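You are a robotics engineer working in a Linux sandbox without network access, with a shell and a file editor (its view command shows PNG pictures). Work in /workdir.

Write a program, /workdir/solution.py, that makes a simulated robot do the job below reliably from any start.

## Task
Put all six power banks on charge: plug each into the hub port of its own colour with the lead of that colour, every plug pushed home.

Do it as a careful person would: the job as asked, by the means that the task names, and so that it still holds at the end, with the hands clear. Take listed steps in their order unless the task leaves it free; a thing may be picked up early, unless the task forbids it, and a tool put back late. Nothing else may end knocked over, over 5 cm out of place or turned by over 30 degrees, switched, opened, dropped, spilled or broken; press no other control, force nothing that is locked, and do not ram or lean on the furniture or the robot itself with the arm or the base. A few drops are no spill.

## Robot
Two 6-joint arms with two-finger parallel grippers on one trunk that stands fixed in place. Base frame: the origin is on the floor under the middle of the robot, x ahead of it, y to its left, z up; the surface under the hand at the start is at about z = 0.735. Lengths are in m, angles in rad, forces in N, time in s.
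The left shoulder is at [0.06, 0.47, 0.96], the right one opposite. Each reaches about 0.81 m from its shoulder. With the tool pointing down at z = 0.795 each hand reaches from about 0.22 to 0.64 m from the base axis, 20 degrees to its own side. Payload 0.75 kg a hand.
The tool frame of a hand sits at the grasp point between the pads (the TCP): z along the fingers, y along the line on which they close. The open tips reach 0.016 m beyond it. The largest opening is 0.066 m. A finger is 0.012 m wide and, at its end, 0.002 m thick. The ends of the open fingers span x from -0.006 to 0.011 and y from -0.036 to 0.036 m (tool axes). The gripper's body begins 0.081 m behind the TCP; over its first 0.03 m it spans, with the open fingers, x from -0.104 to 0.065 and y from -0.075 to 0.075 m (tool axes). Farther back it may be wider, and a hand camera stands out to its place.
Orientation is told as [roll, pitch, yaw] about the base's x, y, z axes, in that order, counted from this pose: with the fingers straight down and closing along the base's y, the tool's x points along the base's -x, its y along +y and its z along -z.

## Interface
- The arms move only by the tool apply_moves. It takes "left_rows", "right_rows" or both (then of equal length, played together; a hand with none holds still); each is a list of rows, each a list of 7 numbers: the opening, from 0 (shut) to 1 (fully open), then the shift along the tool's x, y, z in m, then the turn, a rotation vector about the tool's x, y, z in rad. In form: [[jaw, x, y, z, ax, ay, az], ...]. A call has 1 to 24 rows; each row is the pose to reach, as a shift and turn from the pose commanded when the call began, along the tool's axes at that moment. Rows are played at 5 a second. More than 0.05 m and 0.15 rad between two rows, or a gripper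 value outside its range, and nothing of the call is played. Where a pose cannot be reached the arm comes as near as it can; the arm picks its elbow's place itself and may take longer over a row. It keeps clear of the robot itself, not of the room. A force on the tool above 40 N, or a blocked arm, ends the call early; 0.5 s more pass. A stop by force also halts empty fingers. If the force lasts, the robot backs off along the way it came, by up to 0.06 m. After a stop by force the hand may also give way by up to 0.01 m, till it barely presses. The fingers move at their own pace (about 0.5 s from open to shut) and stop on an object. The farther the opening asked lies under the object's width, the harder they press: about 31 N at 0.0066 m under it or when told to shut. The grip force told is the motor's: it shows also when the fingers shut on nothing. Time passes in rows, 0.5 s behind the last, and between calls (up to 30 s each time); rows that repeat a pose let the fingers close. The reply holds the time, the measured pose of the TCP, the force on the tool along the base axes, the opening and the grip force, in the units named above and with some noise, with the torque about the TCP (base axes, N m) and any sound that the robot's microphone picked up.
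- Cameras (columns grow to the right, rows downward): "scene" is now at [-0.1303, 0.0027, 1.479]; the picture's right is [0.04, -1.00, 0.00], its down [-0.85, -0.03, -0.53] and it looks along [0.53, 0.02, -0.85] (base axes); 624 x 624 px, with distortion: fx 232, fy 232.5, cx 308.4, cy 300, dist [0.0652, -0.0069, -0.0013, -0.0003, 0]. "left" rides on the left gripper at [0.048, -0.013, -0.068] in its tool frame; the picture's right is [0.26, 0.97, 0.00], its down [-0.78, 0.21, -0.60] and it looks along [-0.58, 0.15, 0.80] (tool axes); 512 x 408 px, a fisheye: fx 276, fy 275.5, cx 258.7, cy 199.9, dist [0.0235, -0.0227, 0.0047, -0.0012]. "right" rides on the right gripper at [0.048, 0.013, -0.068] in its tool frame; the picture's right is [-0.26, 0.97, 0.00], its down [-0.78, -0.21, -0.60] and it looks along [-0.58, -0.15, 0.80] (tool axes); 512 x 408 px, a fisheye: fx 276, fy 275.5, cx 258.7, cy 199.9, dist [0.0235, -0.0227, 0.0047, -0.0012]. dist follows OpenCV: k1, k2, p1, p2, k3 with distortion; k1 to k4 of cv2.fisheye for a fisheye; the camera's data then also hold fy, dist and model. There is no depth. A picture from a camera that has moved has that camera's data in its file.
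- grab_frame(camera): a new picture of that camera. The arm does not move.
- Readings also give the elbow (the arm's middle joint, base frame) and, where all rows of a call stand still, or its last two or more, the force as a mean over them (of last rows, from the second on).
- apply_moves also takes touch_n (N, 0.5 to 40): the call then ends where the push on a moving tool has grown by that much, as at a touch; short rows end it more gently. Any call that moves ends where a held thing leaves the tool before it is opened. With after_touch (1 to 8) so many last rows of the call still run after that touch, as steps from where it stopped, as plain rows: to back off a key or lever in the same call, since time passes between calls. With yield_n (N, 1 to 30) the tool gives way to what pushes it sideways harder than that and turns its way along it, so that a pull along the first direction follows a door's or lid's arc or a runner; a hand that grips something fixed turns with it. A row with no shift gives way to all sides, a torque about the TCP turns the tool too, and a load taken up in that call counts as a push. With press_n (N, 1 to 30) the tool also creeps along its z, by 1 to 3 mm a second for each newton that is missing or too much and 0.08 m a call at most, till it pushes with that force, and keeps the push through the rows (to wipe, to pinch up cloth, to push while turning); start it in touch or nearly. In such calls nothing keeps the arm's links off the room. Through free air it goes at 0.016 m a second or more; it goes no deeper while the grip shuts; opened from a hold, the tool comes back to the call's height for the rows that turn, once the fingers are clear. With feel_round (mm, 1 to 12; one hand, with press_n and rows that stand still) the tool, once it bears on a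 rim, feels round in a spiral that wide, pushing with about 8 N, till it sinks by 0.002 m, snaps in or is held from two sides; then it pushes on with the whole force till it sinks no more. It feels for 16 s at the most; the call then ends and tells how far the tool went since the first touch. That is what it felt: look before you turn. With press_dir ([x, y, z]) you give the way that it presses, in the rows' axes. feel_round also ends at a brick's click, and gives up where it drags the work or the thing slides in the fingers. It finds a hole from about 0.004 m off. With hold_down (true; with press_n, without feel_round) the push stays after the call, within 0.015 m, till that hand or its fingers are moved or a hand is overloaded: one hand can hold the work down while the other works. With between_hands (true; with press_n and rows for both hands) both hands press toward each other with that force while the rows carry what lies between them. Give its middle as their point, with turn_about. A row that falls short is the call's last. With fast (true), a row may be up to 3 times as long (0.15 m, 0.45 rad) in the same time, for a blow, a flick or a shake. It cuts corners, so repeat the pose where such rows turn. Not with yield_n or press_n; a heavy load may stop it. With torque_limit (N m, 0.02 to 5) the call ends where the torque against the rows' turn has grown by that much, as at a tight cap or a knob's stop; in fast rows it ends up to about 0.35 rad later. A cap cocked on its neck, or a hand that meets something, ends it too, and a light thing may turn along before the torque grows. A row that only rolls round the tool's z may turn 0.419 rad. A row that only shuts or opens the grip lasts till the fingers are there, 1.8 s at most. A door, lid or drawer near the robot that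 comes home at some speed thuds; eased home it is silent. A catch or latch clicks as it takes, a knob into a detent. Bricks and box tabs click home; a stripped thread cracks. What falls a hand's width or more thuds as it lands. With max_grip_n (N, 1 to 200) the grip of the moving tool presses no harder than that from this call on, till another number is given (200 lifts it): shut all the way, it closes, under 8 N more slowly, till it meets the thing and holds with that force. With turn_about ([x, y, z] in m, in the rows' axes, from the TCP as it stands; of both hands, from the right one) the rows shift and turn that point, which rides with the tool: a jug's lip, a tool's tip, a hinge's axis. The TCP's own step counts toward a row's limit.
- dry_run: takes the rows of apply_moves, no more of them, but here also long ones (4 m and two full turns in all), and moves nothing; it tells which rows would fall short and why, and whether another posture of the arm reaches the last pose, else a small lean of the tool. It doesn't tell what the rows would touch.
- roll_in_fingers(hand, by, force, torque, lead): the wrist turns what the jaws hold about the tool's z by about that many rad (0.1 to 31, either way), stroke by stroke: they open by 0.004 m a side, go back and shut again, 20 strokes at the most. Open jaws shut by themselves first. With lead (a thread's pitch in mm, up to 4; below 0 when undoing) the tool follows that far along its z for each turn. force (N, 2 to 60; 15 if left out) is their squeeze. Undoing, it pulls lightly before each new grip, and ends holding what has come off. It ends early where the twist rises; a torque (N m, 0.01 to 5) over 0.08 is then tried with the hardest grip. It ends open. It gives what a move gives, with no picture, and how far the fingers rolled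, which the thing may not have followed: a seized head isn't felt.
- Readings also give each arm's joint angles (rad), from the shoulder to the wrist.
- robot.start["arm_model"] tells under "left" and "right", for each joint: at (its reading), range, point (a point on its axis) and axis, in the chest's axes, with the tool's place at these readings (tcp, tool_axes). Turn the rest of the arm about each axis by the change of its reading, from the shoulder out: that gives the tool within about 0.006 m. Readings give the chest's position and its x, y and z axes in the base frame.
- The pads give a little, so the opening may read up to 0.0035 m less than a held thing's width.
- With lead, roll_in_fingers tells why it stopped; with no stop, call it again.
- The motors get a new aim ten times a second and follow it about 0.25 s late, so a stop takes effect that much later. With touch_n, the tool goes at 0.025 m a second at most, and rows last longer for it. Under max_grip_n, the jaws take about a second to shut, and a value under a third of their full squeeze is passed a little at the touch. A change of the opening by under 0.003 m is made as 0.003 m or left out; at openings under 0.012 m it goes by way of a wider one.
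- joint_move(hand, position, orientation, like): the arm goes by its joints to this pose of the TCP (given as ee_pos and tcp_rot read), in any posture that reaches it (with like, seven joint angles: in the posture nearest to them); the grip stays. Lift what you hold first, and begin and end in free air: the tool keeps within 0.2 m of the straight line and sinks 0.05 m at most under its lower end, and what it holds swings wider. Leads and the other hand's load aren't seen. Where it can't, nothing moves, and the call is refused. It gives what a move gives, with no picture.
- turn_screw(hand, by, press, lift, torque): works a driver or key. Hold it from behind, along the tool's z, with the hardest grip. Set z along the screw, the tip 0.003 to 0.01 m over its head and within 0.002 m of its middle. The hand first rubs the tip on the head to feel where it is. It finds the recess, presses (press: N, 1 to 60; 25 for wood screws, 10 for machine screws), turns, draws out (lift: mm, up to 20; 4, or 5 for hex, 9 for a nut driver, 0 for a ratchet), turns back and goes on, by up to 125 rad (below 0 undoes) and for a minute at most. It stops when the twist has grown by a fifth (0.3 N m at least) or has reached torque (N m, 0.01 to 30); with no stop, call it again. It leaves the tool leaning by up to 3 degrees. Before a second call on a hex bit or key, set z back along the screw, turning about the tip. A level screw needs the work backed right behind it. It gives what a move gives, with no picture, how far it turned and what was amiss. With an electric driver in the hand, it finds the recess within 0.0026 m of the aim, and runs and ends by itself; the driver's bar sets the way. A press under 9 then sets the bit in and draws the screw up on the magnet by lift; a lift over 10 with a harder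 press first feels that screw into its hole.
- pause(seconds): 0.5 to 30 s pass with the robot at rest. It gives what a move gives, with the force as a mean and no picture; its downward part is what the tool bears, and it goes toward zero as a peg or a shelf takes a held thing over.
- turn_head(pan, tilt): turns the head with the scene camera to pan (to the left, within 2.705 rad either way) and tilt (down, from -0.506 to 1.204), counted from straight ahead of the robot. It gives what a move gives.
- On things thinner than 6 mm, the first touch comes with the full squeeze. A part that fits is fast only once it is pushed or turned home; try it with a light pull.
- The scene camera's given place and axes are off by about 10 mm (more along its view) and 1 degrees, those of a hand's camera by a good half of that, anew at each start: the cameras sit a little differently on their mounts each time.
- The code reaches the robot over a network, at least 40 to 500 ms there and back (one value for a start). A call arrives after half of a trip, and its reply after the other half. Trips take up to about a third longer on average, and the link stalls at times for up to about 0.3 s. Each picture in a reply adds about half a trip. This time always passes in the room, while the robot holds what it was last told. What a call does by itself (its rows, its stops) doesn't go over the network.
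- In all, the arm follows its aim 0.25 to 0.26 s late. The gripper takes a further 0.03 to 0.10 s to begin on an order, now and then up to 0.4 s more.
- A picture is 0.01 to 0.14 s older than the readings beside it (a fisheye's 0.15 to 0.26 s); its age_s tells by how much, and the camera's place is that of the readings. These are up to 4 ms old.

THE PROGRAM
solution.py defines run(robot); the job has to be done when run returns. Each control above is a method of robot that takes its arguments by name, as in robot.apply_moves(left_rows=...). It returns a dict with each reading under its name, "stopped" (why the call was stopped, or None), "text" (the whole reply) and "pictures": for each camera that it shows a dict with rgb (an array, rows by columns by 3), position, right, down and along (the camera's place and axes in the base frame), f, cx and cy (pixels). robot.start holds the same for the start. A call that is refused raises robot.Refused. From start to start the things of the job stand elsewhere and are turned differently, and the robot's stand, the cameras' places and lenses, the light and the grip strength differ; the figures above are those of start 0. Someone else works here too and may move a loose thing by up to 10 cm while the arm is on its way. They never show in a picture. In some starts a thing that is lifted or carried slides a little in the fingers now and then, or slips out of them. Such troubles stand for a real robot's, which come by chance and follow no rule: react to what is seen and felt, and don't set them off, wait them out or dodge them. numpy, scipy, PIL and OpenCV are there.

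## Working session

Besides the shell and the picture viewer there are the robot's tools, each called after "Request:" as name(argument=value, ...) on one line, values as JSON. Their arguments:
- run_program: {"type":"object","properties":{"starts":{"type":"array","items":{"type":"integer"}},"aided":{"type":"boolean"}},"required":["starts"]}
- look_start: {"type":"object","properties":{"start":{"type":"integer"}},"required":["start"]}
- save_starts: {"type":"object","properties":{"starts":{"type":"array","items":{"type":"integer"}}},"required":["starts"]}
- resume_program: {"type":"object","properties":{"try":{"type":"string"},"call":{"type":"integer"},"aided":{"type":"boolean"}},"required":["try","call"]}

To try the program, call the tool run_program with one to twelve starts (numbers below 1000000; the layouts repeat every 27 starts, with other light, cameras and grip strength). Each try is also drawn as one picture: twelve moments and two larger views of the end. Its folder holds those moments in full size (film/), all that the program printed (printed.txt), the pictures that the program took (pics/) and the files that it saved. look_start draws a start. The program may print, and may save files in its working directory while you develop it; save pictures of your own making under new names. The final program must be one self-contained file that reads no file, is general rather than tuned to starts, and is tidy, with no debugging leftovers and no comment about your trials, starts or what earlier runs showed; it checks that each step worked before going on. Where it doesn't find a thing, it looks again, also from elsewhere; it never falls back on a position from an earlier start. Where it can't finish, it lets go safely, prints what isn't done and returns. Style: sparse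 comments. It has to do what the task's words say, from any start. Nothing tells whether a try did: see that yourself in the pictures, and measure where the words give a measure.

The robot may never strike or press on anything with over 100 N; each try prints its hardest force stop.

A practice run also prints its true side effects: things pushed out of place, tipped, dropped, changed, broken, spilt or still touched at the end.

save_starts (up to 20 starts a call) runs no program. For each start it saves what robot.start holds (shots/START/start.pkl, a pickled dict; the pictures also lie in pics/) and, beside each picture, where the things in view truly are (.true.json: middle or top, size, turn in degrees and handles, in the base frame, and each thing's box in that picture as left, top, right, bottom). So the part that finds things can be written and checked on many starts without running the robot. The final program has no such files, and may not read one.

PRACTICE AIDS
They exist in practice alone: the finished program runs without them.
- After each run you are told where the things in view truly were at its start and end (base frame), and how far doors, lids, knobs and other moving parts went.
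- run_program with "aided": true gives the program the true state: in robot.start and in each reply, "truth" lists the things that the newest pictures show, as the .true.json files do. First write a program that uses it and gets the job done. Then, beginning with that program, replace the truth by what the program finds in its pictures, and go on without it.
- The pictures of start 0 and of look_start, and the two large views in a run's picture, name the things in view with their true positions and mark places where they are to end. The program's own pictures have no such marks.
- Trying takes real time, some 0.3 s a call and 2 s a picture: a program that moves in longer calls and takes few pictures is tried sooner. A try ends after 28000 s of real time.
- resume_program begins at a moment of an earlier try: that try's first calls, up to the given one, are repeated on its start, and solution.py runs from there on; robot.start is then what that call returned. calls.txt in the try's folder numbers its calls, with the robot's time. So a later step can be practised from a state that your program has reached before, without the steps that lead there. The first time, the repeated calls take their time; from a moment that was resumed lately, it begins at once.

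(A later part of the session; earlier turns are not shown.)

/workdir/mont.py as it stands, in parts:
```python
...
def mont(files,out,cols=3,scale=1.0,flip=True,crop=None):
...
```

View /workdir/runs/061_start516/film.png

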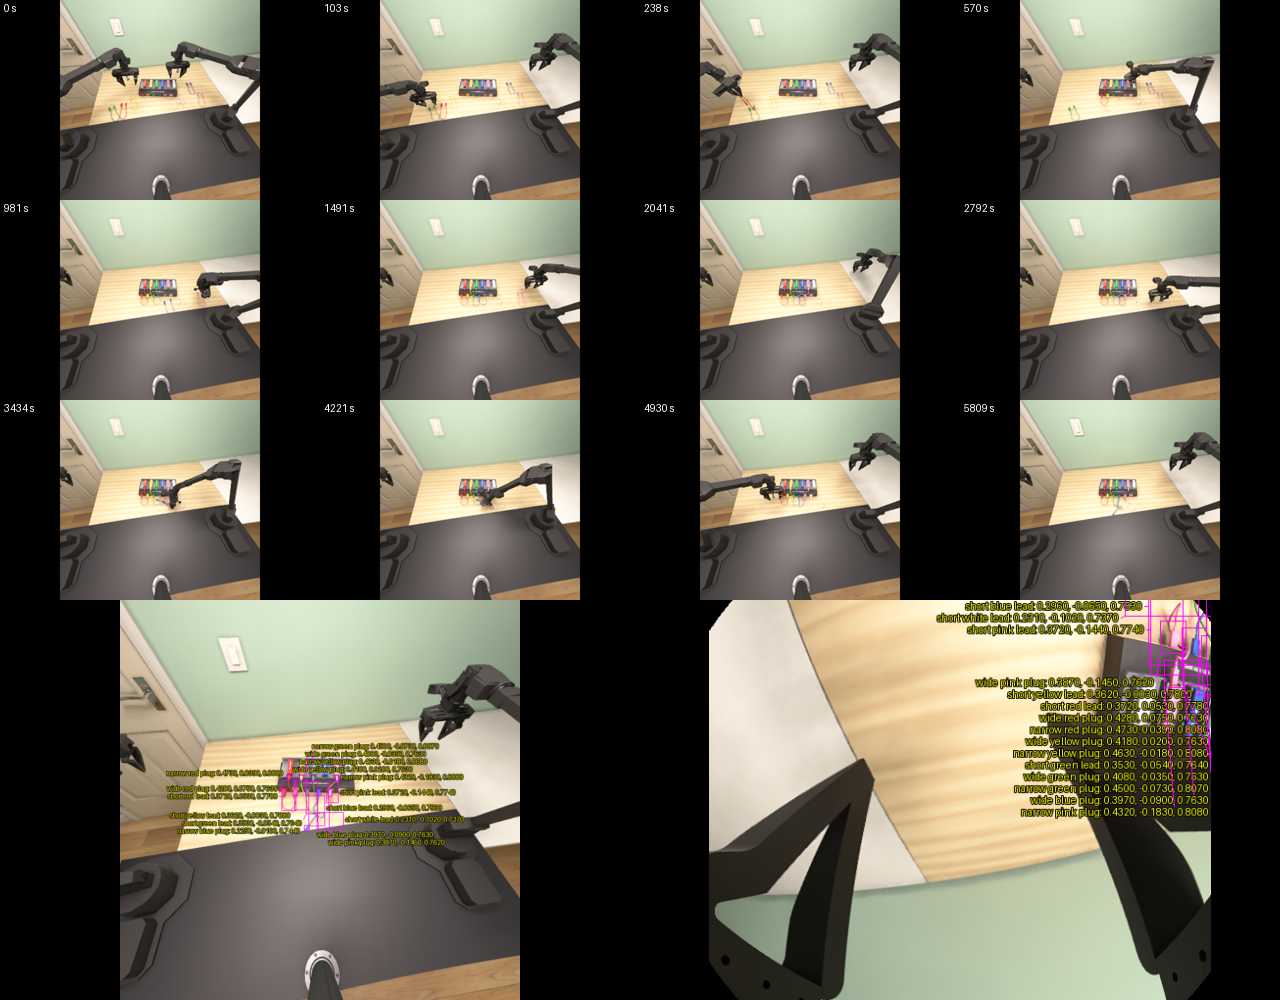

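Request:
run_program(starts=[525,526,527,528,529,530,531,532,533,534,535,536])

```text
start 525: the program ran to its end; ended at 1592 s after 735 calls; force stops 0; side effects: none; picture: runs/062_start525/film.png
truly, at the start (base frame, m): short red lead middle [0.493, 0.304, 0.737]; wide red plug middle [0.575, 0.329, 0.739], turned -87.0 degrees; narrow red plug middle [0.578, 0.289, 0.739], turned -87.0 degrees; short yellow lead middle [0.239, 0.293, 0.736]; wide yellow plug middle [0.323, 0.309, 0.739], turned -93.0 degrees; narrow yellow plug middle [0.321, 0.269, 0.739], turned -93.0 degrees; short green lead middle [0.437, 0.418, 0.737]; wide green plug middle [0.52, 0.399, 0.739], turned -117.0 degrees; narrow green plug middle [0.503, 0.363, 0.739], turned -117.0 degrees; short blue lead middle [0.466, -0.238, 0.737]; wide blue plug middle [0.551, -0.243, 0.739], turned -107.0 degrees; narrow blue plug middle [0.54, -0.281, 0.739], turned -107.0 degrees; short pink lead middle [0.3, -0.351, 0.737]; wide pink plug middle [0.383, -0.33, 0.739], turned -90.0 degrees; narrow pink plug middle [0.383, -0.37, 0.739], turned -90.0 degrees; short white lead middle [0.302, -0.073, 0.737]
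truly, at the end (base frame, m): short red lead middle [0.408, 0.196, 0.779]; wide red plug middle [0.46, 0.228, 0.763], turned -91.0 degrees; narrow red plug middle [0.51, 0.2, 0.808], turned -90.0 degrees; short yellow lead middle [0.408, 0.14, 0.78]; wide yellow plug middle [0.459, 0.172, 0.763], turned -91.0 degrees; narrow yellow plug middle [0.511, 0.143, 0.808], turned -90.0 degrees; short green lead middle [0.407, 0.086, 0.781]; wide green plug middle [0.459, 0.116, 0.763], turned -91.0 degrees; narrow green plug middle [0.51, 0.087, 0.808], turned -90.0 degrees; short blue lead middle [0.407, 0.029, 0.778]; wide blue plug middle [0.458, 0.06, 0.763], turned -91.0 degrees; narrow blue plug middle [0.509, 0.032, 0.808], turned -90.0 degrees; short pink lead middle [0.406, -0.027, 0.779]; wide pink plug middle [0.457, 0.004, 0.763], turned -91.0 degrees; narrow pink plug middle [0.509, -0.025, 0.809], turned -91.0 degrees; short white lead middle [0.407, -0.085, 0.781]
All six power banks are on charge.

start 526: the program ran to its end; ended at 1112 s after 678 calls; force stops 0; side effects: none; picture: runs/062_start526/film.png
truly, at the start (base frame, m): short red lead middle [0.454, 0.267, 0.737]; wide red plug middle [0.525, 0.314, 0.739], turned -70.0 degrees; narrow red plug middle [0.539, 0.277, 0.739], turned -70.0 degrees; short yellow lead middle [0.403, 0.163, 0.737]; wide yellow plug middle [0.479, 0.202, 0.739], turned -76.0 degrees; narrow yellow plug middle [0.489, 0.163, 0.739], turned -76.0 degrees; short green lead middle [0.27, 0.337, 0.737]; wide green plug middle [0.355, 0.326, 0.739], turned -111.0 degrees; narrow green plug middle [0.341, 0.289, 0.739], turned -111.0 degrees; short blue lead middle [0.428, -0.458, 0.737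]; wide blue plug middle [0.497, -0.408, 0.739], turned -68.0 degrees; narrow blue plug middle [0.513, -0.444, 0.739], turned -68.0 degrees; short pink lead middle [0.454, -0.528, 0.737]; wide pink plug middle [0.536, -0.504, 0.739], turned -88.0 degrees; narrow pink plug middle [0.538, -0.544, 0.739], turned -88.0 degrees; short white lead middle [0.313, -0.321, 0.737]
truly, at the end (base frame, m): short red lead middle [0.354, 0.055, 0.779]; wide red plug middle [0.41, 0.077, 0.763], turned -100.0 degrees; narrow red plug middle [0.456, 0.04, 0.808], turned -99.0 degrees; short yellow lead middle [0.345, 0.002, 0.78]; wide yellow plug middle [0.4, 0.022, 0.763], turned -100.0 degrees; narrow yellow plug middle [0.445, -0.014, 0.808], turned -100.0 degrees; short green lead middle [0.338, -0.05, 0.767]; wide green plug middle [0.39, -0.033, 0.763], turned -100.0 degrees; narrow green plug middle [0.436, -0.07, 0.808], turned -100.0 degrees; short blue lead middle [0.328, -0.108, 0.769]; wide blue plug middle [0.38, -0.088, 0.763], turned -100.0 degrees; narrow blue plug middle [0.426, -0.124, 0.808], turned -100.0 degrees; short pink lead middle [0.315, -0.168, 0.781]; wide pink plug middle [0.371, -0.144, 0.763], turned -100.0 degrees; narrow pink plug middle [0.415, -0.179, 0.809], turned -100.0 degrees; short white lead middle [0.306, -0.224, 0.782]
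All six power banks are on charge.

start 527: the program ran to its end; ended at 1181 s after 701 calls; force stops 0; side effects: none; picture: runs/062_start527/film.png
truly, at the start (base frame, m): short red lead middle [0.424, 0.148, 0.737]; wide red plug middle [0.48, 0.213, 0.739], turned -55.0 degrees; narrow red plug middle [0.504, 0.18, 0.739], turned -55.0 degrees; short yellow lead middle [0.274, 0.09, 0.737]; wide yellow plug middle [0.344, 0.14, 0.739], turned -68.0 degrees; narrow yellow plug middle [0.36, 0.103, 0.739], turned -68.0 degrees; short green lead middle [0.439, 0.336, 0.737]; wide green plug middle [0.521, 0.312, 0.739], turned -120.0 degrees; narrow green plug middle [0.501, 0.277, 0.739], turned -120.0 degrees; short blue lead middle [0.25, -0.497, 0.737]; wide blue plug middle [0.33, -0.468, 0.739], turned -84.0 degrees; narrow blue plug middle [0.335, -0.508, 0.739], turned -84.0 degrees; short pink lead middle [0.374, -0.597, 0.737]; wide pink plug middle [0.458, -0.582, 0.739], turned -94.0 degrees; narrow pink plug middle [0.456, -0.622, 0.739], turned -94.0 degrees; short white lead middle [0.28, -0.369, 0.737]
truly, at the end (base frame, m): short red lead middle [0.348, 0.014, 0.782]; wide red plug middle [0.405, 0.033, 0.763], turned -104.0 degrees; narrow red plug middle [0.448, -0.007, 0.808], turned -104.0 degrees; short yellow lead middle [0.334, -0.04, 0.781]; wide yellow plug middle [0.392, -0.022, 0.763], turned -104.0 degrees; narrow yellow plug middle [0.434, -0.061, 0.808], turned -104.0 degrees; short green lead middle [0.321, -0.094, 0.781]; wide green plug middle [0.378, -0.076, 0.763], turned -104.0 degrees; narrow green plug middle [0.421, -0.115, 0.808], turned -104.0 degrees; short blue lead middle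 [0.308, -0.149, 0.779]; wide blue plug middle [0.364, -0.13, 0.763], turned -104.0 degrees; narrow blue plug middle [0.408, -0.17, 0.808], turned -104.0 degrees; short pink lead middle [0.294, -0.204, 0.78]; wide pink plug middle [0.351, -0.185, 0.763], turned -104.0 degrees; narrow pink plug middle [0.394, -0.225, 0.809], turned -104.0 degrees; short white lead middle [0.282, -0.263, 0.779]
something is in the way of the right hand; trying again
All six power banks are on charge.

start 528: the program ran to its end; ended at 1731 s after 882 calls; force stops 0; side effects: none; picture: runs/062_start528/film.png
truly, at the start (base frame, m): short red lead middle [0.454, 0.188, 0.737]; wide red plug middle [0.514, 0.249, 0.739], turned -58.0 degrees; narrow red plug middle [0.536, 0.216, 0.739], turned -58.0 degrees; short yellow lead middle [0.274, 0.072, 0.737]; wide yellow plug middle [0.359, 0.061, 0.739], turned -111.0 degrees; narrow yellow plug middle [0.345, 0.024, 0.739], turned -111.0 degrees; short green lead middle [0.468, 0.367, 0.737]; wide green plug middle [0.554, 0.367, 0.739], turned -104.0 degrees; narrow green plug middle [0.545, 0.328, 0.739], turned -104.0 degrees; short blue lead middle [0.39, -0.459, 0.737]; wide blue plug middle [0.457, -0.407, 0.739], turned -67.0 degrees; narrow blue plug middle [0.474, -0.444, 0.739], turned -67.0 degrees; short pink lead middle [0.476, -0.469, 0.737]; wide pink plug middle [0.56, -0.441, 0.739], turned -107.0 degrees; narrow pink plug middle [0.548, -0.48, 0.739], turned -107.0 degrees; short white lead middle [0.295, -0.318, 0.737]
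truly, at the end (base frame, m): short red lead middle [0.379, 0.003, 0.78]; wide red plug middle [0.423, 0.046, 0.763], turned -79.0 degrees; narrow red plug middle [0.477, 0.029, 0.808], turned -78.0 degrees; short yellow lead middle [0.39, -0.051, 0.781]; wide yellow plug middle [0.434, -0.009, 0.763], turned -79.0 degrees; narrow yellow plug middle [0.489, -0.027, 0.808], turned -79.0 degrees; short green lead middle [0.402, -0.101, 0.769]; wide green plug middle [0.445, -0.064, 0.763], turned -79.0 degrees; narrow green plug middle [0.5, -0.081, 0.808], turned -79.0 degrees; short blue lead middle [0.412, -0.162, 0.781]; wide blue plug middle [0.455, -0.119, 0.763], turned -78.0 degrees; narrow blue plug middle [0.511, -0.136, 0.808], turned -79.0 degrees; short pink lead middle [0.454, -0.22, 0.784]; wide pink plug middle [0.466, -0.174, 0.763], turned -79.0 degrees; narrow pink plug middle [0.522, -0.191, 0.809], turned -79.0 degrees; short white lead middle [0.435, -0.271, 0.782]
could not line up the wide white plug; trying again
All six power banks are on charge.

start 529: the program ran to its end; ended at 1185 s after 717 calls; force stops 1, the hardest at 40 N; side effects: none; picture: runs/062_start529/film.png
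truly, at the start (base frame, m): short red lead middle [0.451, 0.207, 0.737]; wide red plug middle [0.532, 0.234, 0.739], turned -86.0 degrees; narrow red plug middle [0.536, 0.194, 0.739], turned -86.0 degrees; short yellow lead middle [0.453, 0.119, 0.737]; wide yellow plug middle [0.537, 0.137, 0.739], turned -92.0 degrees; narrow yellow plug middle [0.536, 0.097, 0.739], turned -92.0 degrees; short green lead middle [0.411, 0.316, 0.737]; wide green plug middle [0.494, 0.335, 0.739], turned -91.0 degrees; narrow green plug middle [0.494, 0.295, 0.739], turned -91.0 degrees; short blue lead middle [0.498, -0.54, 0.737]; wide blue plug middle [0.558, -0.48, 0.739], turned -59.0 degrees; narrow blue plug middle [0.58, -0.514, 0.739], turned -59.0 degrees; short pink lead middle [0.278, -0.571, 0.737]; wide pink plug middle [0.354, -0.531, 0.739], turned -76.0 degrees; narrow pink plug middle [0.364, -0.57, 0.739], turned -76.0 degrees; short white lead middle [0.274, -0.36, 0.737]
truly, at the end (base frame, m): short red lead middle [0.435, 0.008, 0.778]; wide red plug middle [0.491, 0.027, 0.763], turned -103.0 degrees; narrow red plug middle [0.535, -0.012, 0.808], turned -102.0 degrees; short yellow lead middle [0.422, -0.047, 0.783]; wide yellow plug middle [0.479, -0.027, 0.763], turned -102.0 degrees; narrow yellow plug middle [0.523, -0.066, 0.808], turned -103.0 degrees; short green lead middle [0.41, -0.099, 0.788]; wide green plug middle [0.467, -0.082, 0.763], turned -103.0 degrees; narrow green plug middle [0.511, -0.12, 0.808], turned -103.0 degrees; short blue lead middle [0.398, -0.157, 0.78]; wide blue plug middle [0.455, -0.137, 0.763], turned -103.0 degrees; narrow blue plug middle [0.499, -0.176, 0.808], turned -102.0 degrees; short pink lead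 middle [0.386, -0.21, 0.779]; wide pink plug middle [0.443, -0.192, 0.763], turned -103.0 degrees; narrow pink plug middle [0.487, -0.231, 0.809], turned -103.0 degrees; short white lead middle [0.374, -0.269, 0.783]
the left hand was stopped; trying again
All six power banks are on charge.

start 530: the program ran to its end; ended at 1474 s after 811 calls; force stops 0; side effects: none; picture: runs/062_start530/film.png
truly, at the start (base frame, m): short red lead middle [0.402, 0.32, 0.737]; wide red plug middle [0.487, 0.306, 0.739], turned -113.0 degrees; narrow red plug middle [0.472, 0.269, 0.739], turned -113.0 degrees; short yellow lead middle [0.285, 0.217, 0.737]; wide yellow plug middle [0.356, 0.264, 0.739], turned -70.0 degrees; narrow yellow plug middle [0.37, 0.227, 0.739], turned -70.0 degrees; short green lead middle [0.371, 0.426, 0.737]; wide green plug middle [0.456, 0.418, 0.739], turned -109.0 degrees; narrow green plug middle [0.444, 0.38, 0.739], turned -109.0 degrees; short blue lead middle [0.257, -0.317, 0.737]; wide blue plug middle [0.339, -0.293, 0.739], turned -88.0 degrees; narrow blue plug middle [0.342, -0.333, 0.739], turned -88.0 degrees; short pink lead middle [0.389, -0.394, 0.737]; wide pink plug middle [0.446, -0.331, 0.739], turned -56.0 degrees; narrow pink plug middle [0.469, -0.363, 0.739], turned -56.0 degrees; short white lead middle [0.434, -0.234, 0.737]
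truly, at the end (base frame, m): short red lead middle [0.318, 0.113, 0.779]; wide red plug middle [0.366, 0.15, 0.763], turned -86.0 degrees; narrow red plug middle [0.418, 0.125, 0.808], turned -86.0 degrees; short yellow lead middle [0.321, 0.059, 0.777]; wide yellow plug middle [0.37, 0.094, 0.763], turned -86.0 degrees; narrow yellow plug middle [0.422, 0.068, 0.808], turned -86.0 degrees; short green lead middle [0.325, 0.002, 0.778]; wide green plug middle [0.373, 0.038, 0.763], turned -86.0 degrees; narrow green plug middle [0.426, 0.013, 0.808], turned -86.0 degrees; short blue lead middle [0.328, -0.053, 0.779]; wide blue plug middle [0.376, -0.018, 0.763], turned -87.0 degrees; narrow blue plug middle [0.429, -0.043, 0.808], turned -87.0 degrees; short pink lead middle [0.332, -0.109, 0.779]; wide pink plug middle [0.38, -0.074, 0.763], turned -86.0 degrees; narrow pink plug middle [0.433, -0.098, 0.809], turned -87.0 degrees; short white lead middle [0.336, -0.167, 0.78]
the right hand was stopped; trying again
missed the blue cord; trying again
All six power banks are on charge.

start 531: the program ran to its end; ended at 1617 s after 863 calls; force stops 0; side effects: none; picture: runs/062_start531/film.png
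truly, at the start (base frame, m): short red lead middle [0.475, 0.393, 0.738]; wide red plug middle [0.56, 0.388, 0.739], turned -107.0 degrees; narrow red plug middle [0.549, 0.349, 0.739], turned -108.0 degrees; short yellow lead middle [0.413, 0.268, 0.737]; wide yellow plug middle [0.498, 0.264, 0.739], turned -106.0 degrees; narrow yellow plug middle [0.488, 0.225, 0.739], turned -106.0 degrees; short green lead middle [0.537, 0.346, 0.737]; wide green plug middle [0.618, 0.32, 0.739], turned -122.0 degrees; narrow green plug middle [0.598, 0.285, 0.739], turned -122.0 degrees; short blue lead middle [0.328, -0.313, 0.737]; wide blue plug middle [0.413, -0.3, 0.739], turned -95.0 degrees; narrow blue plug middle [0.41, -0.34, 0.739], turned -95.0 degrees; short pink lead middle [0.54, -0.347, 0.737]; wide pink plug middle [0.612, -0.301, 0.739], turned -71.0 degrees; narrow pink plug middle [0.625, -0.338, 0.739], turned -71.0 degrees; short white lead middle [0.36, -0.157, 0.737]
truly, at the end (base frame, m): short red lead middle [0.424, 0.124, 0.781]; wide red plug middle [0.474, 0.158, 0.763], turned -88.0 degrees; narrow red plug middle [0.525, 0.132, 0.808], turned -88.0 degrees; short yellow lead middle [0.426, 0.069, 0.777]; wide yellow plug middle [0.476, 0.102, 0.763], turned -88.0 degrees; narrow yellow plug middle [0.528, 0.076, 0.808], turned -88.0 degrees; short green lead middle [0.428, 0.013, 0.779]; wide green plug middle [0.477, 0.047, 0.763], turned -88.0 degrees; narrow green plug middle [0.529, 0.02, 0.808], turned -88.0 degrees; short blue lead middle [0.429, -0.039, 0.776]; wide blue plug middle [0.479, -0.01, 0.763], turned -88.0 degrees; narrow blue plug middle [0.532, -0.036, 0.808], turned -88.0 degrees; short pink lead middle [0.432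, -0.099, 0.779]; wide pink plug middle [0.481, -0.066, 0.763], turned -88.0 degrees; narrow pink plug middle [0.534, -0.092, 0.808], turned -88.0 degrees; short white lead middle [0.434, -0.157, 0.782]
All six power banks are on charge.

start 532: the program ran to its end; ended at 1369 s after 815 calls; force stops 0; side effects: none; picture: runs/062_start532/film.png
truly, at the start (base frame, m): short red lead middle [0.491, 0.275, 0.737]; wide red plug middle [0.55, 0.336, 0.739], turned -58.0 degrees; narrow red plug middle [0.572, 0.303, 0.739], turned -58.0 degrees; short yellow lead middle [0.481, 0.193, 0.737]; wide yellow plug middle [0.556, 0.233, 0.739], turned -75.0 degrees; narrow yellow plug middle [0.567, 0.195, 0.739], turned -75.0 degrees; short green lead middle [0.487, 0.446, 0.737]; wide green plug middle [0.572, 0.44, 0.739], turned -108.0 degrees; narrow green plug middle [0.56, 0.402, 0.739], turned -108.0 degrees; short blue lead middle [0.48, -0.244, 0.737]; wide blue plug middle [0.563, -0.264, 0.739], turned -117.0 degrees; narrow blue plug middle [0.546, -0.3, 0.739], turned -117.0 degrees; short pink lead middle [0.249, -0.481, 0.737]; wide pink plug middle [0.325, -0.441, 0.739], turned -76.0 degrees; narrow pink plug middle [0.335, -0.479, 0.739], turned -76.0 degrees; short white lead middle [0.373, -0.35, 0.737]
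truly, at the end (base frame, m): short red lead middle [0.382, 0.079, 0.78]; wide red plug middle [0.43, 0.115, 0.763], turned -86.0 degrees; narrow red plug middle [0.483, 0.09, 0.808], turned -86.0 degrees; short yellow lead middle [0.385, 0.023, 0.78]; wide yellow plug middle [0.433, 0.059, 0.763], turned -86.0 degrees; narrow yellow plug middle [0.487, 0.034, 0.808], turned -86.0 degrees; short green lead middle [0.389, -0.033, 0.78]; wide green plug middle [0.437, 0.003, 0.763], turned -86.0 degrees; narrow green plug middle [0.49, -0.021, 0.808], turned -86.0 degrees; short blue lead middle [0.392, -0.087, 0.781]; wide blue plug middle [0.441, -0.053, 0.763], turned -86.0 degrees; narrow blue plug middle [0.493, -0.077, 0.808], turned -86.0 degrees; short pink lead middle [0.395, -0.143, 0.779]; wide pink plug middle [0.444, -0.109, 0.763], turned -86.0 degrees; narrow pink plug middle [0.496, -0.132, 0.808], turned -87.0 degrees; short white lead middle [0.4, -0.201, 0.784]
missed the red cord; trying again
missed the yellow cord; trying again
missed the yellow cord; trying again
All six power banks are on charge.

start 533: the program ran to its end; ended at 1235 s after 729 calls; force stops 0; side effects: none; picture: runs/062_start533/film.png
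truly, at the start (base frame, m): short red lead middle [0.47, 0.295, 0.737]; wide red plug middle [0.533, 0.352, 0.739], turned -61.0 degrees; narrow red plug middle [0.553, 0.318, 0.739], turned -61.0 degrees; short yellow lead middle [0.297, 0.266, 0.737]; wide yellow plug middle [0.372, 0.308, 0.739], turned -75.0 degrees; narrow yellow plug middle [0.384, 0.269, 0.739], turned -75.0 degrees; short green lead middle [0.473, 0.466, 0.737]; wide green plug middle [0.557, 0.448, 0.739], turned -116.0 degrees; narrow green plug middle [0.54, 0.412, 0.739], turned -116.0 degrees; short blue lead middle [0.511, -0.216, 0.737]; wide blue plug middle [0.59, -0.249, 0.739], turned -127.0 degrees; narrow blue plug middle [0.567, -0.282, 0.739], turned -127.0 degrees; short pink lead middle [0.373, -0.347, 0.737]; wide pink plug middle [0.458, -0.351, 0.739], turned -107.0 degrees; narrow pink plug middle [0.447, -0.39, 0.739], turned -107.0 degrees; short white lead middle [0.352, -0.196, 0.737]
truly, at the end (base frame, m): short red lead middle [0.399, 0.196, 0.779]; wide red plug middle [0.453, 0.223, 0.763], turned -97.0 degrees; narrow red plug middle [0.5, 0.188, 0.808], turned -96.0 degrees; short yellow lead middle [0.392, 0.141, 0.78]; wide yellow plug middle [0.446, 0.167, 0.763], turned -97.0 degrees; narrow yellow plug middle [0.494, 0.133, 0.808], turned -96.0 degrees; short green lead middle [0.388, 0.092, 0.769]; wide green plug middle [0.439, 0.112, 0.763], turned -98.0 degrees; narrow green plug middle [0.487, 0.078, 0.808], turned -96.0 degrees; short blue lead middle [0.382, 0.032, 0.768]; wide blue plug middle [0.433, 0.056, 0.763], turned -96.0 degrees; narrow blue plug middle [0.481, 0.022, 0.808], turned -96.0 degrees; short pink lead middle [0.373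, -0.025, 0.78]; wide pink plug middle [0.427, 0.0, 0.763], turned -96.0 degrees; narrow pink plug middle [0.475, -0.033, 0.808], turned -97.0 degrees; short white lead middle [0.367, -0.085, 0.782]
All six power banks are on charge.

start 534: the program ran to its end; ended at 1321 s after 747 calls; force stops 0; side effects: none; picture: runs/062_start534/film.png
truly, at the start (base frame, m): short red lead middle [0.393, 0.295, 0.737]; wide red plug middle [0.45, 0.36, 0.739], turned -54.0 degrees; narrow red plug middle [0.473, 0.328, 0.739], turned -55.0 degrees; short yellow lead middle [0.363, 0.214, 0.737]; wide yellow plug middle [0.439, 0.25, 0.739], turned -75.0 degrees; narrow yellow plug middle [0.445, 0.229, 0.739], turned -70.0 degrees; short green lead middle [0.288, 0.4, 0.737]; wide green plug middle [0.369, 0.428, 0.739], turned -85.0 degrees; narrow green plug middle [0.373, 0.388, 0.739], turned -85.0 degrees; short blue lead middle [0.437, -0.401, 0.737]; wide blue plug middle [0.5, -0.342, 0.739], turned -61.0 degrees; narrow blue plug middle [0.519, -0.377, 0.739], turned -62.0 degrees; short pink lead middle [0.391, -0.445, 0.739]; wide pink plug middle [0.476, -0.442, 0.74], turned -99.0 degrees; narrow pink plug middle [0.469, -0.478, 0.739], turned -103.0 degrees; short white lead middle [0.318, -0.219, 0.737]
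truly, at the end (base frame, m): short red lead middle [0.392, 0.125, 0.769]; wide red plug middle [0.439, 0.155, 0.763], turned -87.0 degrees; narrow red plug middle [0.492, 0.129, 0.808], turned -87.0 degrees; short yellow lead middle [0.396, 0.066, 0.768]; wide yellow plug middle [0.442, 0.099, 0.763], turned -87.0 degrees; narrow yellow plug middle [0.495, 0.073, 0.808], turned -87.0 degrees; short green lead middle [0.396, 0.007, 0.78]; wide green plug middle [0.445, 0.043, 0.763], turned -87.0 degrees; narrow green plug middle [0.498, 0.017, 0.808], turned -87.0 degrees; short blue lead middle [0.399, -0.047, 0.779]; wide blue plug middle [0.448, -0.013, 0.763], turned -87.0 degrees; narrow blue plug middle [0.501, -0.038, 0.808], turned -87.0 degrees; short pink lead middle [0.402, -0.103, 0.779]; wide pink plug middle [0.451, -0.069, 0.763], turned -87.0 degrees; narrow pink plug middle [0.504, -0.095, 0.809], turned -87.0 degrees; short white lead middle [0.405, -0.161, 0.782]
All six power banks are on charge.

start 535: the program ran to its end; ended at 1276 s after 718 calls; force stops 0; side effects: none; picture: runs/062_start535/film.png
truly, at the start (base frame, m): short red lead middle [0.438, 0.259, 0.737]; wide red plug middle [0.523, 0.26, 0.739], turned -103.0 degrees; narrow red plug middle [0.515, 0.221, 0.739], turned -103.0 degrees; short yellow lead middle [0.281, 0.009, 0.737]; wide yellow plug middle [0.355, 0.051, 0.739], turned -73.0 degrees; narrow yellow plug middle [0.367, 0.013, 0.739], turned -73.0 degrees; short green lead middle [0.513, 0.324, 0.737]; wide green plug middle [0.598, 0.309, 0.739], turned -114.0 degrees; narrow green plug middle [0.582, 0.272, 0.739], turned -114.0 degrees; short blue lead middle [0.492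, -0.412, 0.738]; wide blue plug middle [0.569, -0.376, 0.739], turned -110.0 degrees; narrow blue plug middle [0.556, -0.414, 0.739], turned -110.0 degrees; short pink lead middle [0.446, -0.523, 0.737]; wide pink plug middle [0.524, -0.487, 0.739], turned -80.0 degrees; narrow pink plug middle [0.531, -0.526, 0.739], turned -80.0 degrees; short white lead middle [0.415, -0.458, 0.737]
truly, at the end (base frame, m): short red lead middle [0.384, -0.01, 0.785]; wide red plug middle [0.435, 0.023, 0.763], turned -88.0 degrees; narrow red plug middle [0.487, -0.004, 0.808], turned -88.0 degrees; short yellow lead middle [0.387, -0.068, 0.78]; wide yellow plug middle [0.437, -0.034, 0.763], turned -88.0 degrees; narrow yellow plug middle [0.488, -0.061, 0.808], turned -88.0 degrees; short green lead middle [0.388, -0.122, 0.786]; wide green plug middle [0.439, -0.09, 0.763], turned -88.0 degrees; narrow green plug middle [0.491, -0.116, 0.808], turned -88.0 degrees; short blue lead middle [0.425, -0.198, 0.78]; wide blue plug middle [0.44, -0.146, 0.763], turned -89.0 degrees; narrow blue plug middle [0.493, -0.173, 0.809], turned -88.0 degrees; short pink lead middle [0.392, -0.235, 0.78]; wide pink plug middle [0.442, -0.202, 0.763], turned -88.0 degrees; narrow pink plug middle [0.494, -0.227, 0.808], turned -89.0 degrees; short white lead middle [0.395, -0.293, 0.782]
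All six power banks are on charge.

start 536: the program ran to its end; ended at 1474 s after 773 calls; force stops 0; side effects: none; picture: runs/062_start536/film.png
truly, at the start (base frame, m): short red lead middle [0.434, 0.253, 0.741]; wide red plug middle [0.511, 0.288, 0.739], turned -79.0 degrees; narrow red plug middle [0.519, 0.249, 0.739], turned -79.0 degrees; short yellow lead middle [0.355, 0.243, 0.737]; wide yellow plug middle [0.439, 0.228, 0.739], turned -114.0 degrees; narrow yellow plug middle [0.423, 0.191, 0.739], turned -114.0 degrees; short green lead middle [0.482, 0.401, 0.737]; wide green plug middle [0.565, 0.382, 0.739], turned -117.0 degrees; narrow green plug middle [0.548, 0.346, 0.739], turned -117.0 degrees; short blue lead middle [0.291, -0.443, 0.737]; wide blue plug middle [0.341, -0.374, 0.739], turned -50.0 degrees; narrow blue plug middle [0.367, -0.404, 0.739], turned -50.0 degrees; short pink lead middle [0.449, -0.431, 0.737]; wide pink plug middle [0.533, -0.416, 0.739], turned -94.0 degrees; narrow pink plug middle [0.531, -0.456, 0.739], turned -94.0 degrees; short white lead middle [0.454, -0.312, 0.737]
truly, at the end (base frame, m): short red lead middle [0.381, 0.118, 0.785]; wide red plug middle [0.438, 0.134, 0.763], turned -102.0 degrees; narrow red plug middle [0.482, 0.096, 0.808], turned -102.0 degrees; short yellow lead middle [0.37, 0.06, 0.778]; wide yellow plug middle [0.426, 0.08, 0.763], turned -102.0 degrees; narrow yellow plug middle [0.47, 0.041, 0.808], turned -102.0 degrees; short green lead middle [0.362, 0.007, 0.767]; wide green plug middle [0.414, 0.025, 0.763], turned -103.0 degrees; narrow green plug middle [0.459, -0.014, 0.808], turned -102.0 degrees; short blue lead middle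 [0.345, -0.05, 0.78]; wide blue plug middle [0.403, -0.03, 0.763], turned -102.0 degrees; narrow blue plug middle [0.445, -0.068, 0.808], turned -102.0 degrees; short pink lead middle [0.333, -0.104, 0.779]; wide pink plug middle [0.391, -0.085, 0.763], turned -102.0 degrees; narrow pink plug middle [0.433, -0.122, 0.808], turned -102.0 degrees; short white lead middle [0.323, -0.161, 0.783]
All six power banks are on charge.
```

```bash
cd /workdir; cmp solution.py tmp/final_061.py && echo same; python3 - <<'E'
import glob,os,cv2,numpy as np
from mont import mont
def last(s,k):
    F=sorted([f for f in glob.glob('runs/062_start%d/pics/*.png'%s) if 'scene' not in f],key=lambda f:int(os.path.basename(f).split('_')[0]))
    return F[-k:]
ims=[]
for s in range(525,537):
    for f in last(s,2):
        im=np.ascontiguousarray(cv2.imread(f)[::-1,::-1,::-1][130:400,100:400]); cv2.putText(im,'%d %s'%(s,os.path.basename(f)[:-4]),(3,14),0,0.5,(0,255,255),1); ims.append(im)
mont(ims,'tmp/a.png',6,0.9,flip=False)
ims=[]
for f in last(536,12):
    im=np.ascontiguousarray(cv2.imread(f)[::-1,::-1,::-1][130:400,100:400]); im=cv2.resize(im,None,fx=1.3,fy=1.3,interpolation=cv2.INTER_CUBIC); cv2.putText(im,os.path.basename(f)[:-4],(3,14),0,0.5,(0,255,255),1); ims.append(im)
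mont(ims,'tmp/b.png',4,1.0,flip=False)
E
sed -n '/def fit_seated/,/def follow_hub/p' src/g_job.py; grep -n "BANK_X\|BANK_Y" src/c_station.py | head; ls runs/062_start536 runs/062_start536/film
```

```text
same
    def fit_seated(self, pic, key):
        """The fit of a plug in its port, and its pose in the port's axes."""
        hidden = pic.hidden.copy()
        self.hide_plugs(pic, self.station, [key], 0.003)
        S, P = self.fit_port(pic, key, self.station, True)
        self.follow_hub(S, key)
        others = cv2.erode((np.delete(pic.maps, [key[0], WHITE], 0).max(0) > 0.5).astype(np.uint8), np.ones((3, 3)))
        pic.hidden = hidden | (cv2.dilate(others, np.ones((7, 7))) > 0)
        fit = fit_plug(pic, key, P, (0.005, 0.0005, 0.0005, 0.02, 0.04, 0.03), [P @ pose(-t * EX) for t in (0, 0.003, 0.006)], True)
        if fit.share < 0.75:
            starts = [P @ twist((-0.004, 0, 0, 0, pitch, yaw)) for pitch in (-0.25, -0.1, 0.1) for yaw in (-0.24, -0.12, 0, 0.12, 0.24)]
            askew = fit_plug(pic, key, P, (0.005, 0.001, 0.001, 0.05, 0.12, 0.15), starts, True)
            fit = askew if askew.merit > fit.merit + 8 else fit
        log('  seat', self.portinfo, 'p %d %.2f' % (fit.count, fit.share), show(inv(P) @ fit.pose))  #D
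        return fit, inv(P) @ fit.pose

    def follow_hub(self, S, key):
8:BANK_Y = PORT_Y - 0.028
9:BANK_X, BANK_Z, BANK_TOP = 0.0504, 0.074, 0.0864
18:    for z, spots in ((BANK_TOP, [(x, y, k) for k in range(WHITE) for x in (0.055, 0.075, 0.1, 0.125, 0.14) for y in BANK_Y[k:k + 1]]),
37:    top = lattice((0.065, BANK_Y[colour] - 0.011, BANK_TOP), (0.11, BANK_Y[colour] + 0.011, BANK_TOP), 0.002)
53:                ((BANK_X, BANK_Y[k], BANK_Z), (0.0053, 0.0025), (4, 2), 0.0008, -1, 8 + k, 1 + k)):
69:    for k in np.flatnonzero(abs(BANK_Y - eye[1]) < 0.13):
70:        banks.add_box(eye, (BANK_X, BANK_Y[k] - 0.0115, 0.05), (0.146, BANK_Y[k] + 0.0115, BANK_TOP), 0.0033, 0.007, TINTS[k], 14, 1 + k)
84:        on += [(BANK_X, BANK_Y[k] + y, BANK_Z + 0.007) for y in (-0.007, 0.007)] + [(x, BANK_Y[k], BANK_TOP) for x in (0.06, 0.138)]
86:        off += [(BANK_X - 0.003, BANK_Y[k], BANK_Z - 0.018)]
runs/062_start536:
calls.txt
film
film.png
pics
printed.txt
solution.py

runs/062_start536/film:
00_0s.png
01_42s.png
02_105s.png
03_155s.png
04_234s.png
05_324s.png
06_505s.png
07_695s.png
08_879s.png
09_1038s.png
10_1277s.png
11_1474s.png
```

View /workdir/tmp/a.png

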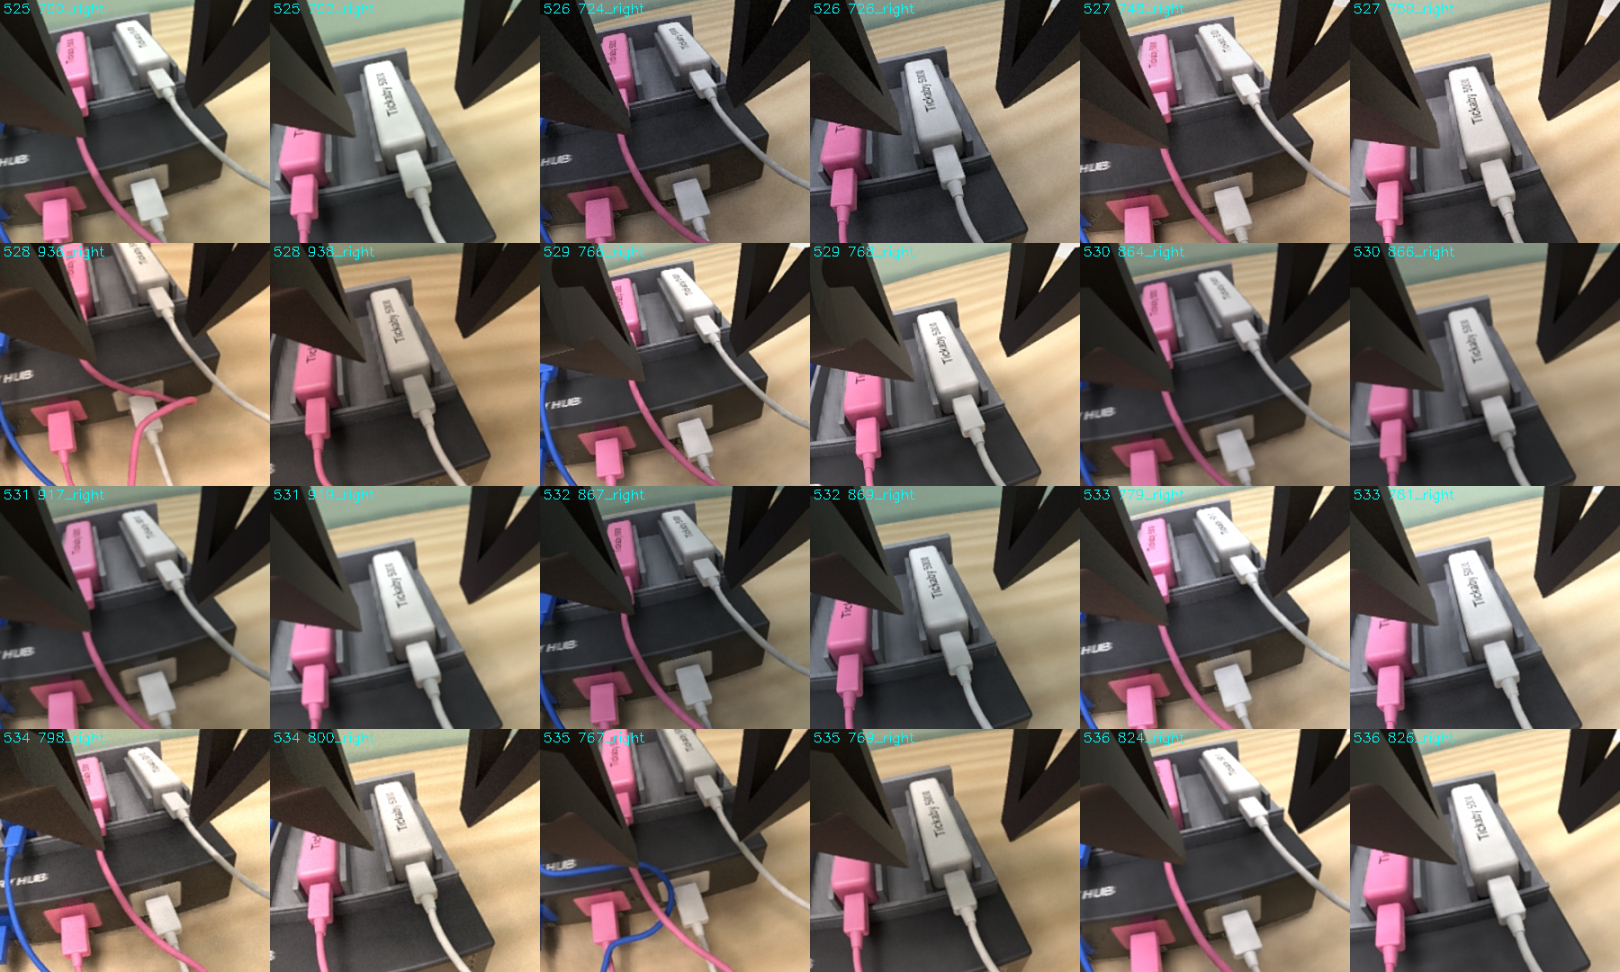

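View /workdir/tmp/b.png

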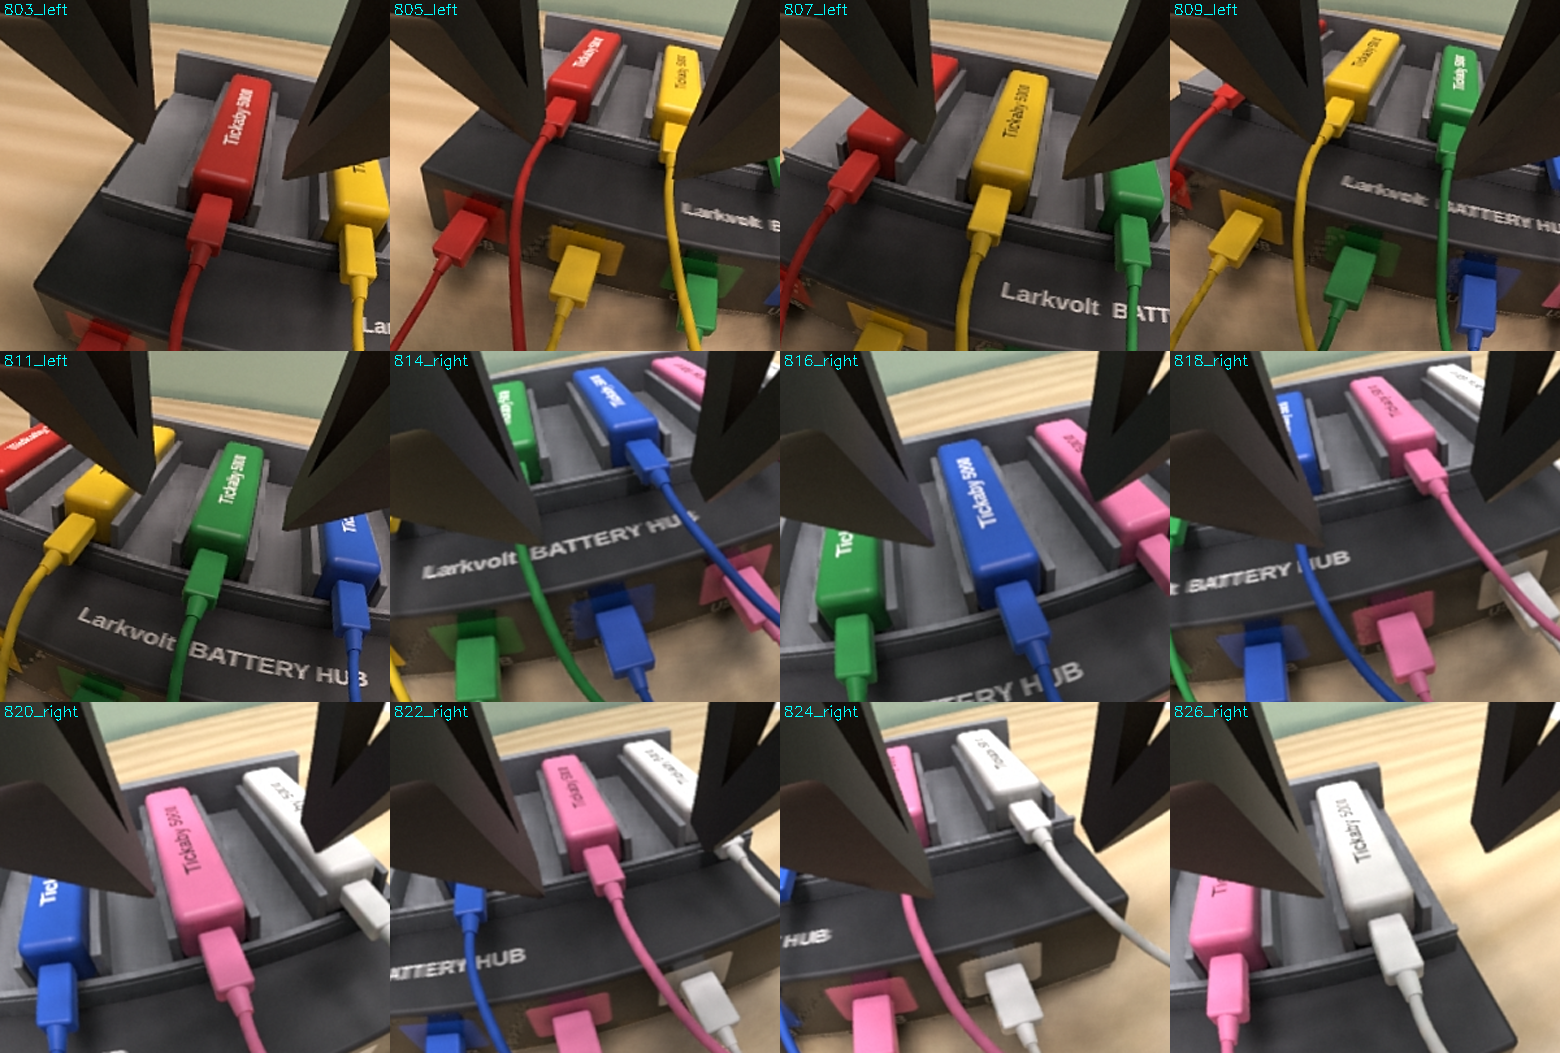

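```bash
cd /workdir; python3 - <<'E'
import glob,os,cv2,numpy as np
from mont import mont
def last(s,k):
    F=sorted([f for f in glob.glob('runs/062_start%d/pics/*.png'%s) if 'scene' not in f],key=lambda f:int(os.path.basename(f).split('_')[0]))
    return F[-k:]
ims=[]
for s,idx in ((536,(-7,-6,-4,-3)),(527,(-6,-5,-3,-4)),(533,(-6,-5,-3,-4))):
    F=last(s,12)
    for i in idx:
        f=F[i]; im=np.ascontiguousarray(cv2.imread(f)[::-1,::-1,::-1][135:355,200:340]); im=cv2.resize(im,None,fx=2.4,fy=2.4,interpolation=cv2.INTER_CUBIC)
        im=(255*(im/255.)**0.7).astype(np.uint8); cv2.putText(im,'%d %s'%(s,os.path.basename(f)[:-4]),(3,14),0,0.5,(0,255,255),1); ims.append(im)
mont(ims[:8],'tmp/a.png',4,1.0,flip=False)
E
cat > t_gap.py <<'E'
from dev import *
for s in (536,527,533):
    F=sorted([f for f in glob.glob('runs/062_start%d/pics/*.png'%s) if 'scene' not in f],key=lambda f:int(os.path.basename(f).split('_')[0]))
    print(s,[os.path.basename(f) for f in F[-8:]])
E
python3 t_gap.py; sed -n '/def fit_port/,/def fit_seated/p' src/g_job.py; sed -n '/def press_home/,/def straighten/p;/def dock/,/def redock/p' src/g_job.py
```

```text
536 ['811_left.png', '814_right.png', '816_right.png', '818_right.png', '820_right.png', '822_right.png', '824_right.png', '826_right.png']
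527 ['736_right.png', '738_right.png', '740_right.png', '742_right.png', '744_right.png', '746_right.png', '748_right.png', '750_right.png']
533 ['765_left.png', '767_left.png', '769_left.png', '771_left.png', '775_right.png', '777_right.png', '779_right.png', '781_right.png']
    def fit_port(self, pic, key, S, rough):
        """The station's pose and the port's; a pose that was seen just before stands where the hand hides too much."""
        self.hide_plugs(pic, S, self.room(key).plugs, 0.002)
        sigma, fits = np.repeat((0.008, 0.015) if rough else (0.003, 0.006), 3), []
        for spread, searched in ((1, False), (1, True), (2.5, True)):
            fits.append(self.fit_station(pic, S, S @ port(key), spread * sigma, searched))
            fit = max(fits, key=lambda fit: fit.merit)
            if fit.share > 0.7 and (searched or not rough):
                break
        self.portinfo = 's %d %.2f' % (fit.count, fit.share)  #D
        shift = self.bank_shift
        if fit.share > 0.5 and fit.count >= np.interp(fit.share, (0.6, 0.9), (24, 14 if rough else 8)):
            S, shift = fit.pose, shift + fit.slack
        elif rough:
            log(self.portinfo)  #D
            raise Hidden("could not make out the port")
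        else: self.portinfo += ' WEAK'  #D
        return S, S @ port(key) @ pose(shift[key[0]] * (key[1] == NARROW) * EY)

    def fit_seated(self, pic, key):
    def press_home(self, arm, key, hold, S, P):
        """Pushes till the plug snaps in, three times at most; tells whether it is in far enough to be let go."""
        blade, snaps, hardest = BLADE[key[1]][0], arm.snaps, 0
        depth = (inv(P) @ arm.tool @ hold)[0, 3] + blade
        try:
            for _ in range(3):
                hardest = max(hardest, self.push(arm, key, P, depth))
                if arm.snaps > snaps:
                    break
                hold, S, P = self.sight(arm, key, hold, S, 'end', True)
                miss = untwist(inv(P) @ arm.tool @ hold @ pose(blade * EX))
                if miss[0] < 0.0011 or abs(miss[1]) > (0.0014 if miss[0] < 0.0035 else 0.003) or abs(miss[2]) > 0.003:
                    return False
                # Fingertips that reach the plug's face meet the hub before the plug is home; that takes a new grip.
                if put(inv(hold), finger_corner(0, 1, "front", TIP))[0] > -0.002 and arm.snaps == snaps:
                    return miss[0] > 0.5 * blade
                if norm(miss[3:]) > 0.06:
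                    self.straighten(arm, key, hold, P)
                depth = max(miss[0], 0.0025)
            else:
                return depth > 0.6 * blade
        except Turned:
            raise
        except Snag as trouble:
            print(trouble)
            hardest = FORCES[-1] if arm.adrift else hardest
        finally:
            self.proof[key] += SURE if arm.snaps > snaps else (hardest / FORCES[-1]) ** 3
        return True

    def straighten(self, arm, key, hold, P):
    def dock(self, arm, key, hold):
        """Puts a held plug into its port and lets go; if it won't enter, it is laid back at its berth."""
        S = self.station
        try:
            hold, S, P = self.first_sight(arm, key, hold)
            self.offered.add(key)
            arm.move(stand_off(key, S) @ inv(hold), step=0.012)
            with self.braced(arm, key):
                with suppress(Hidden):
                    hold, S, P = self.sight(arm, key, hold, S, 'down', True)
                for offset in ((0, 0), (0, 0), (0, 0.0012), (0, -0.0012)):
                    self.proof[key] = 0
                    hold, S, P = self.line_up(arm, key, hold, S, P, np.array(offset))
                    if self.press_home(arm, key, hold, S, P):
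                        return self.release(arm)
                    arm.move(stand_off(key, S) @ inv(hold), step=0.004)
            raise Snag(f"the {name(key)} did not go in")
        except Snag:
            if arm.jaw == 0 and arm.width > 0.005:
                X = S @ flat(-0.036, berth(key[0])[1] + 0.028 * (1 - 2 * key[1]), BODY[key[1]][2] / 2, 0)
                way = [stand_off(key, S), S @ port(key) @ pose(-(0.036 + port(key)[0, 3]) * EX), moved(X, 0.02 * EZ)]
                arm.move(*(T @ inv(hold) for T in way), step=0.008)
                self.lay_down(arm, key, hold, X)
            raise

    def redock(self, key, X):
```

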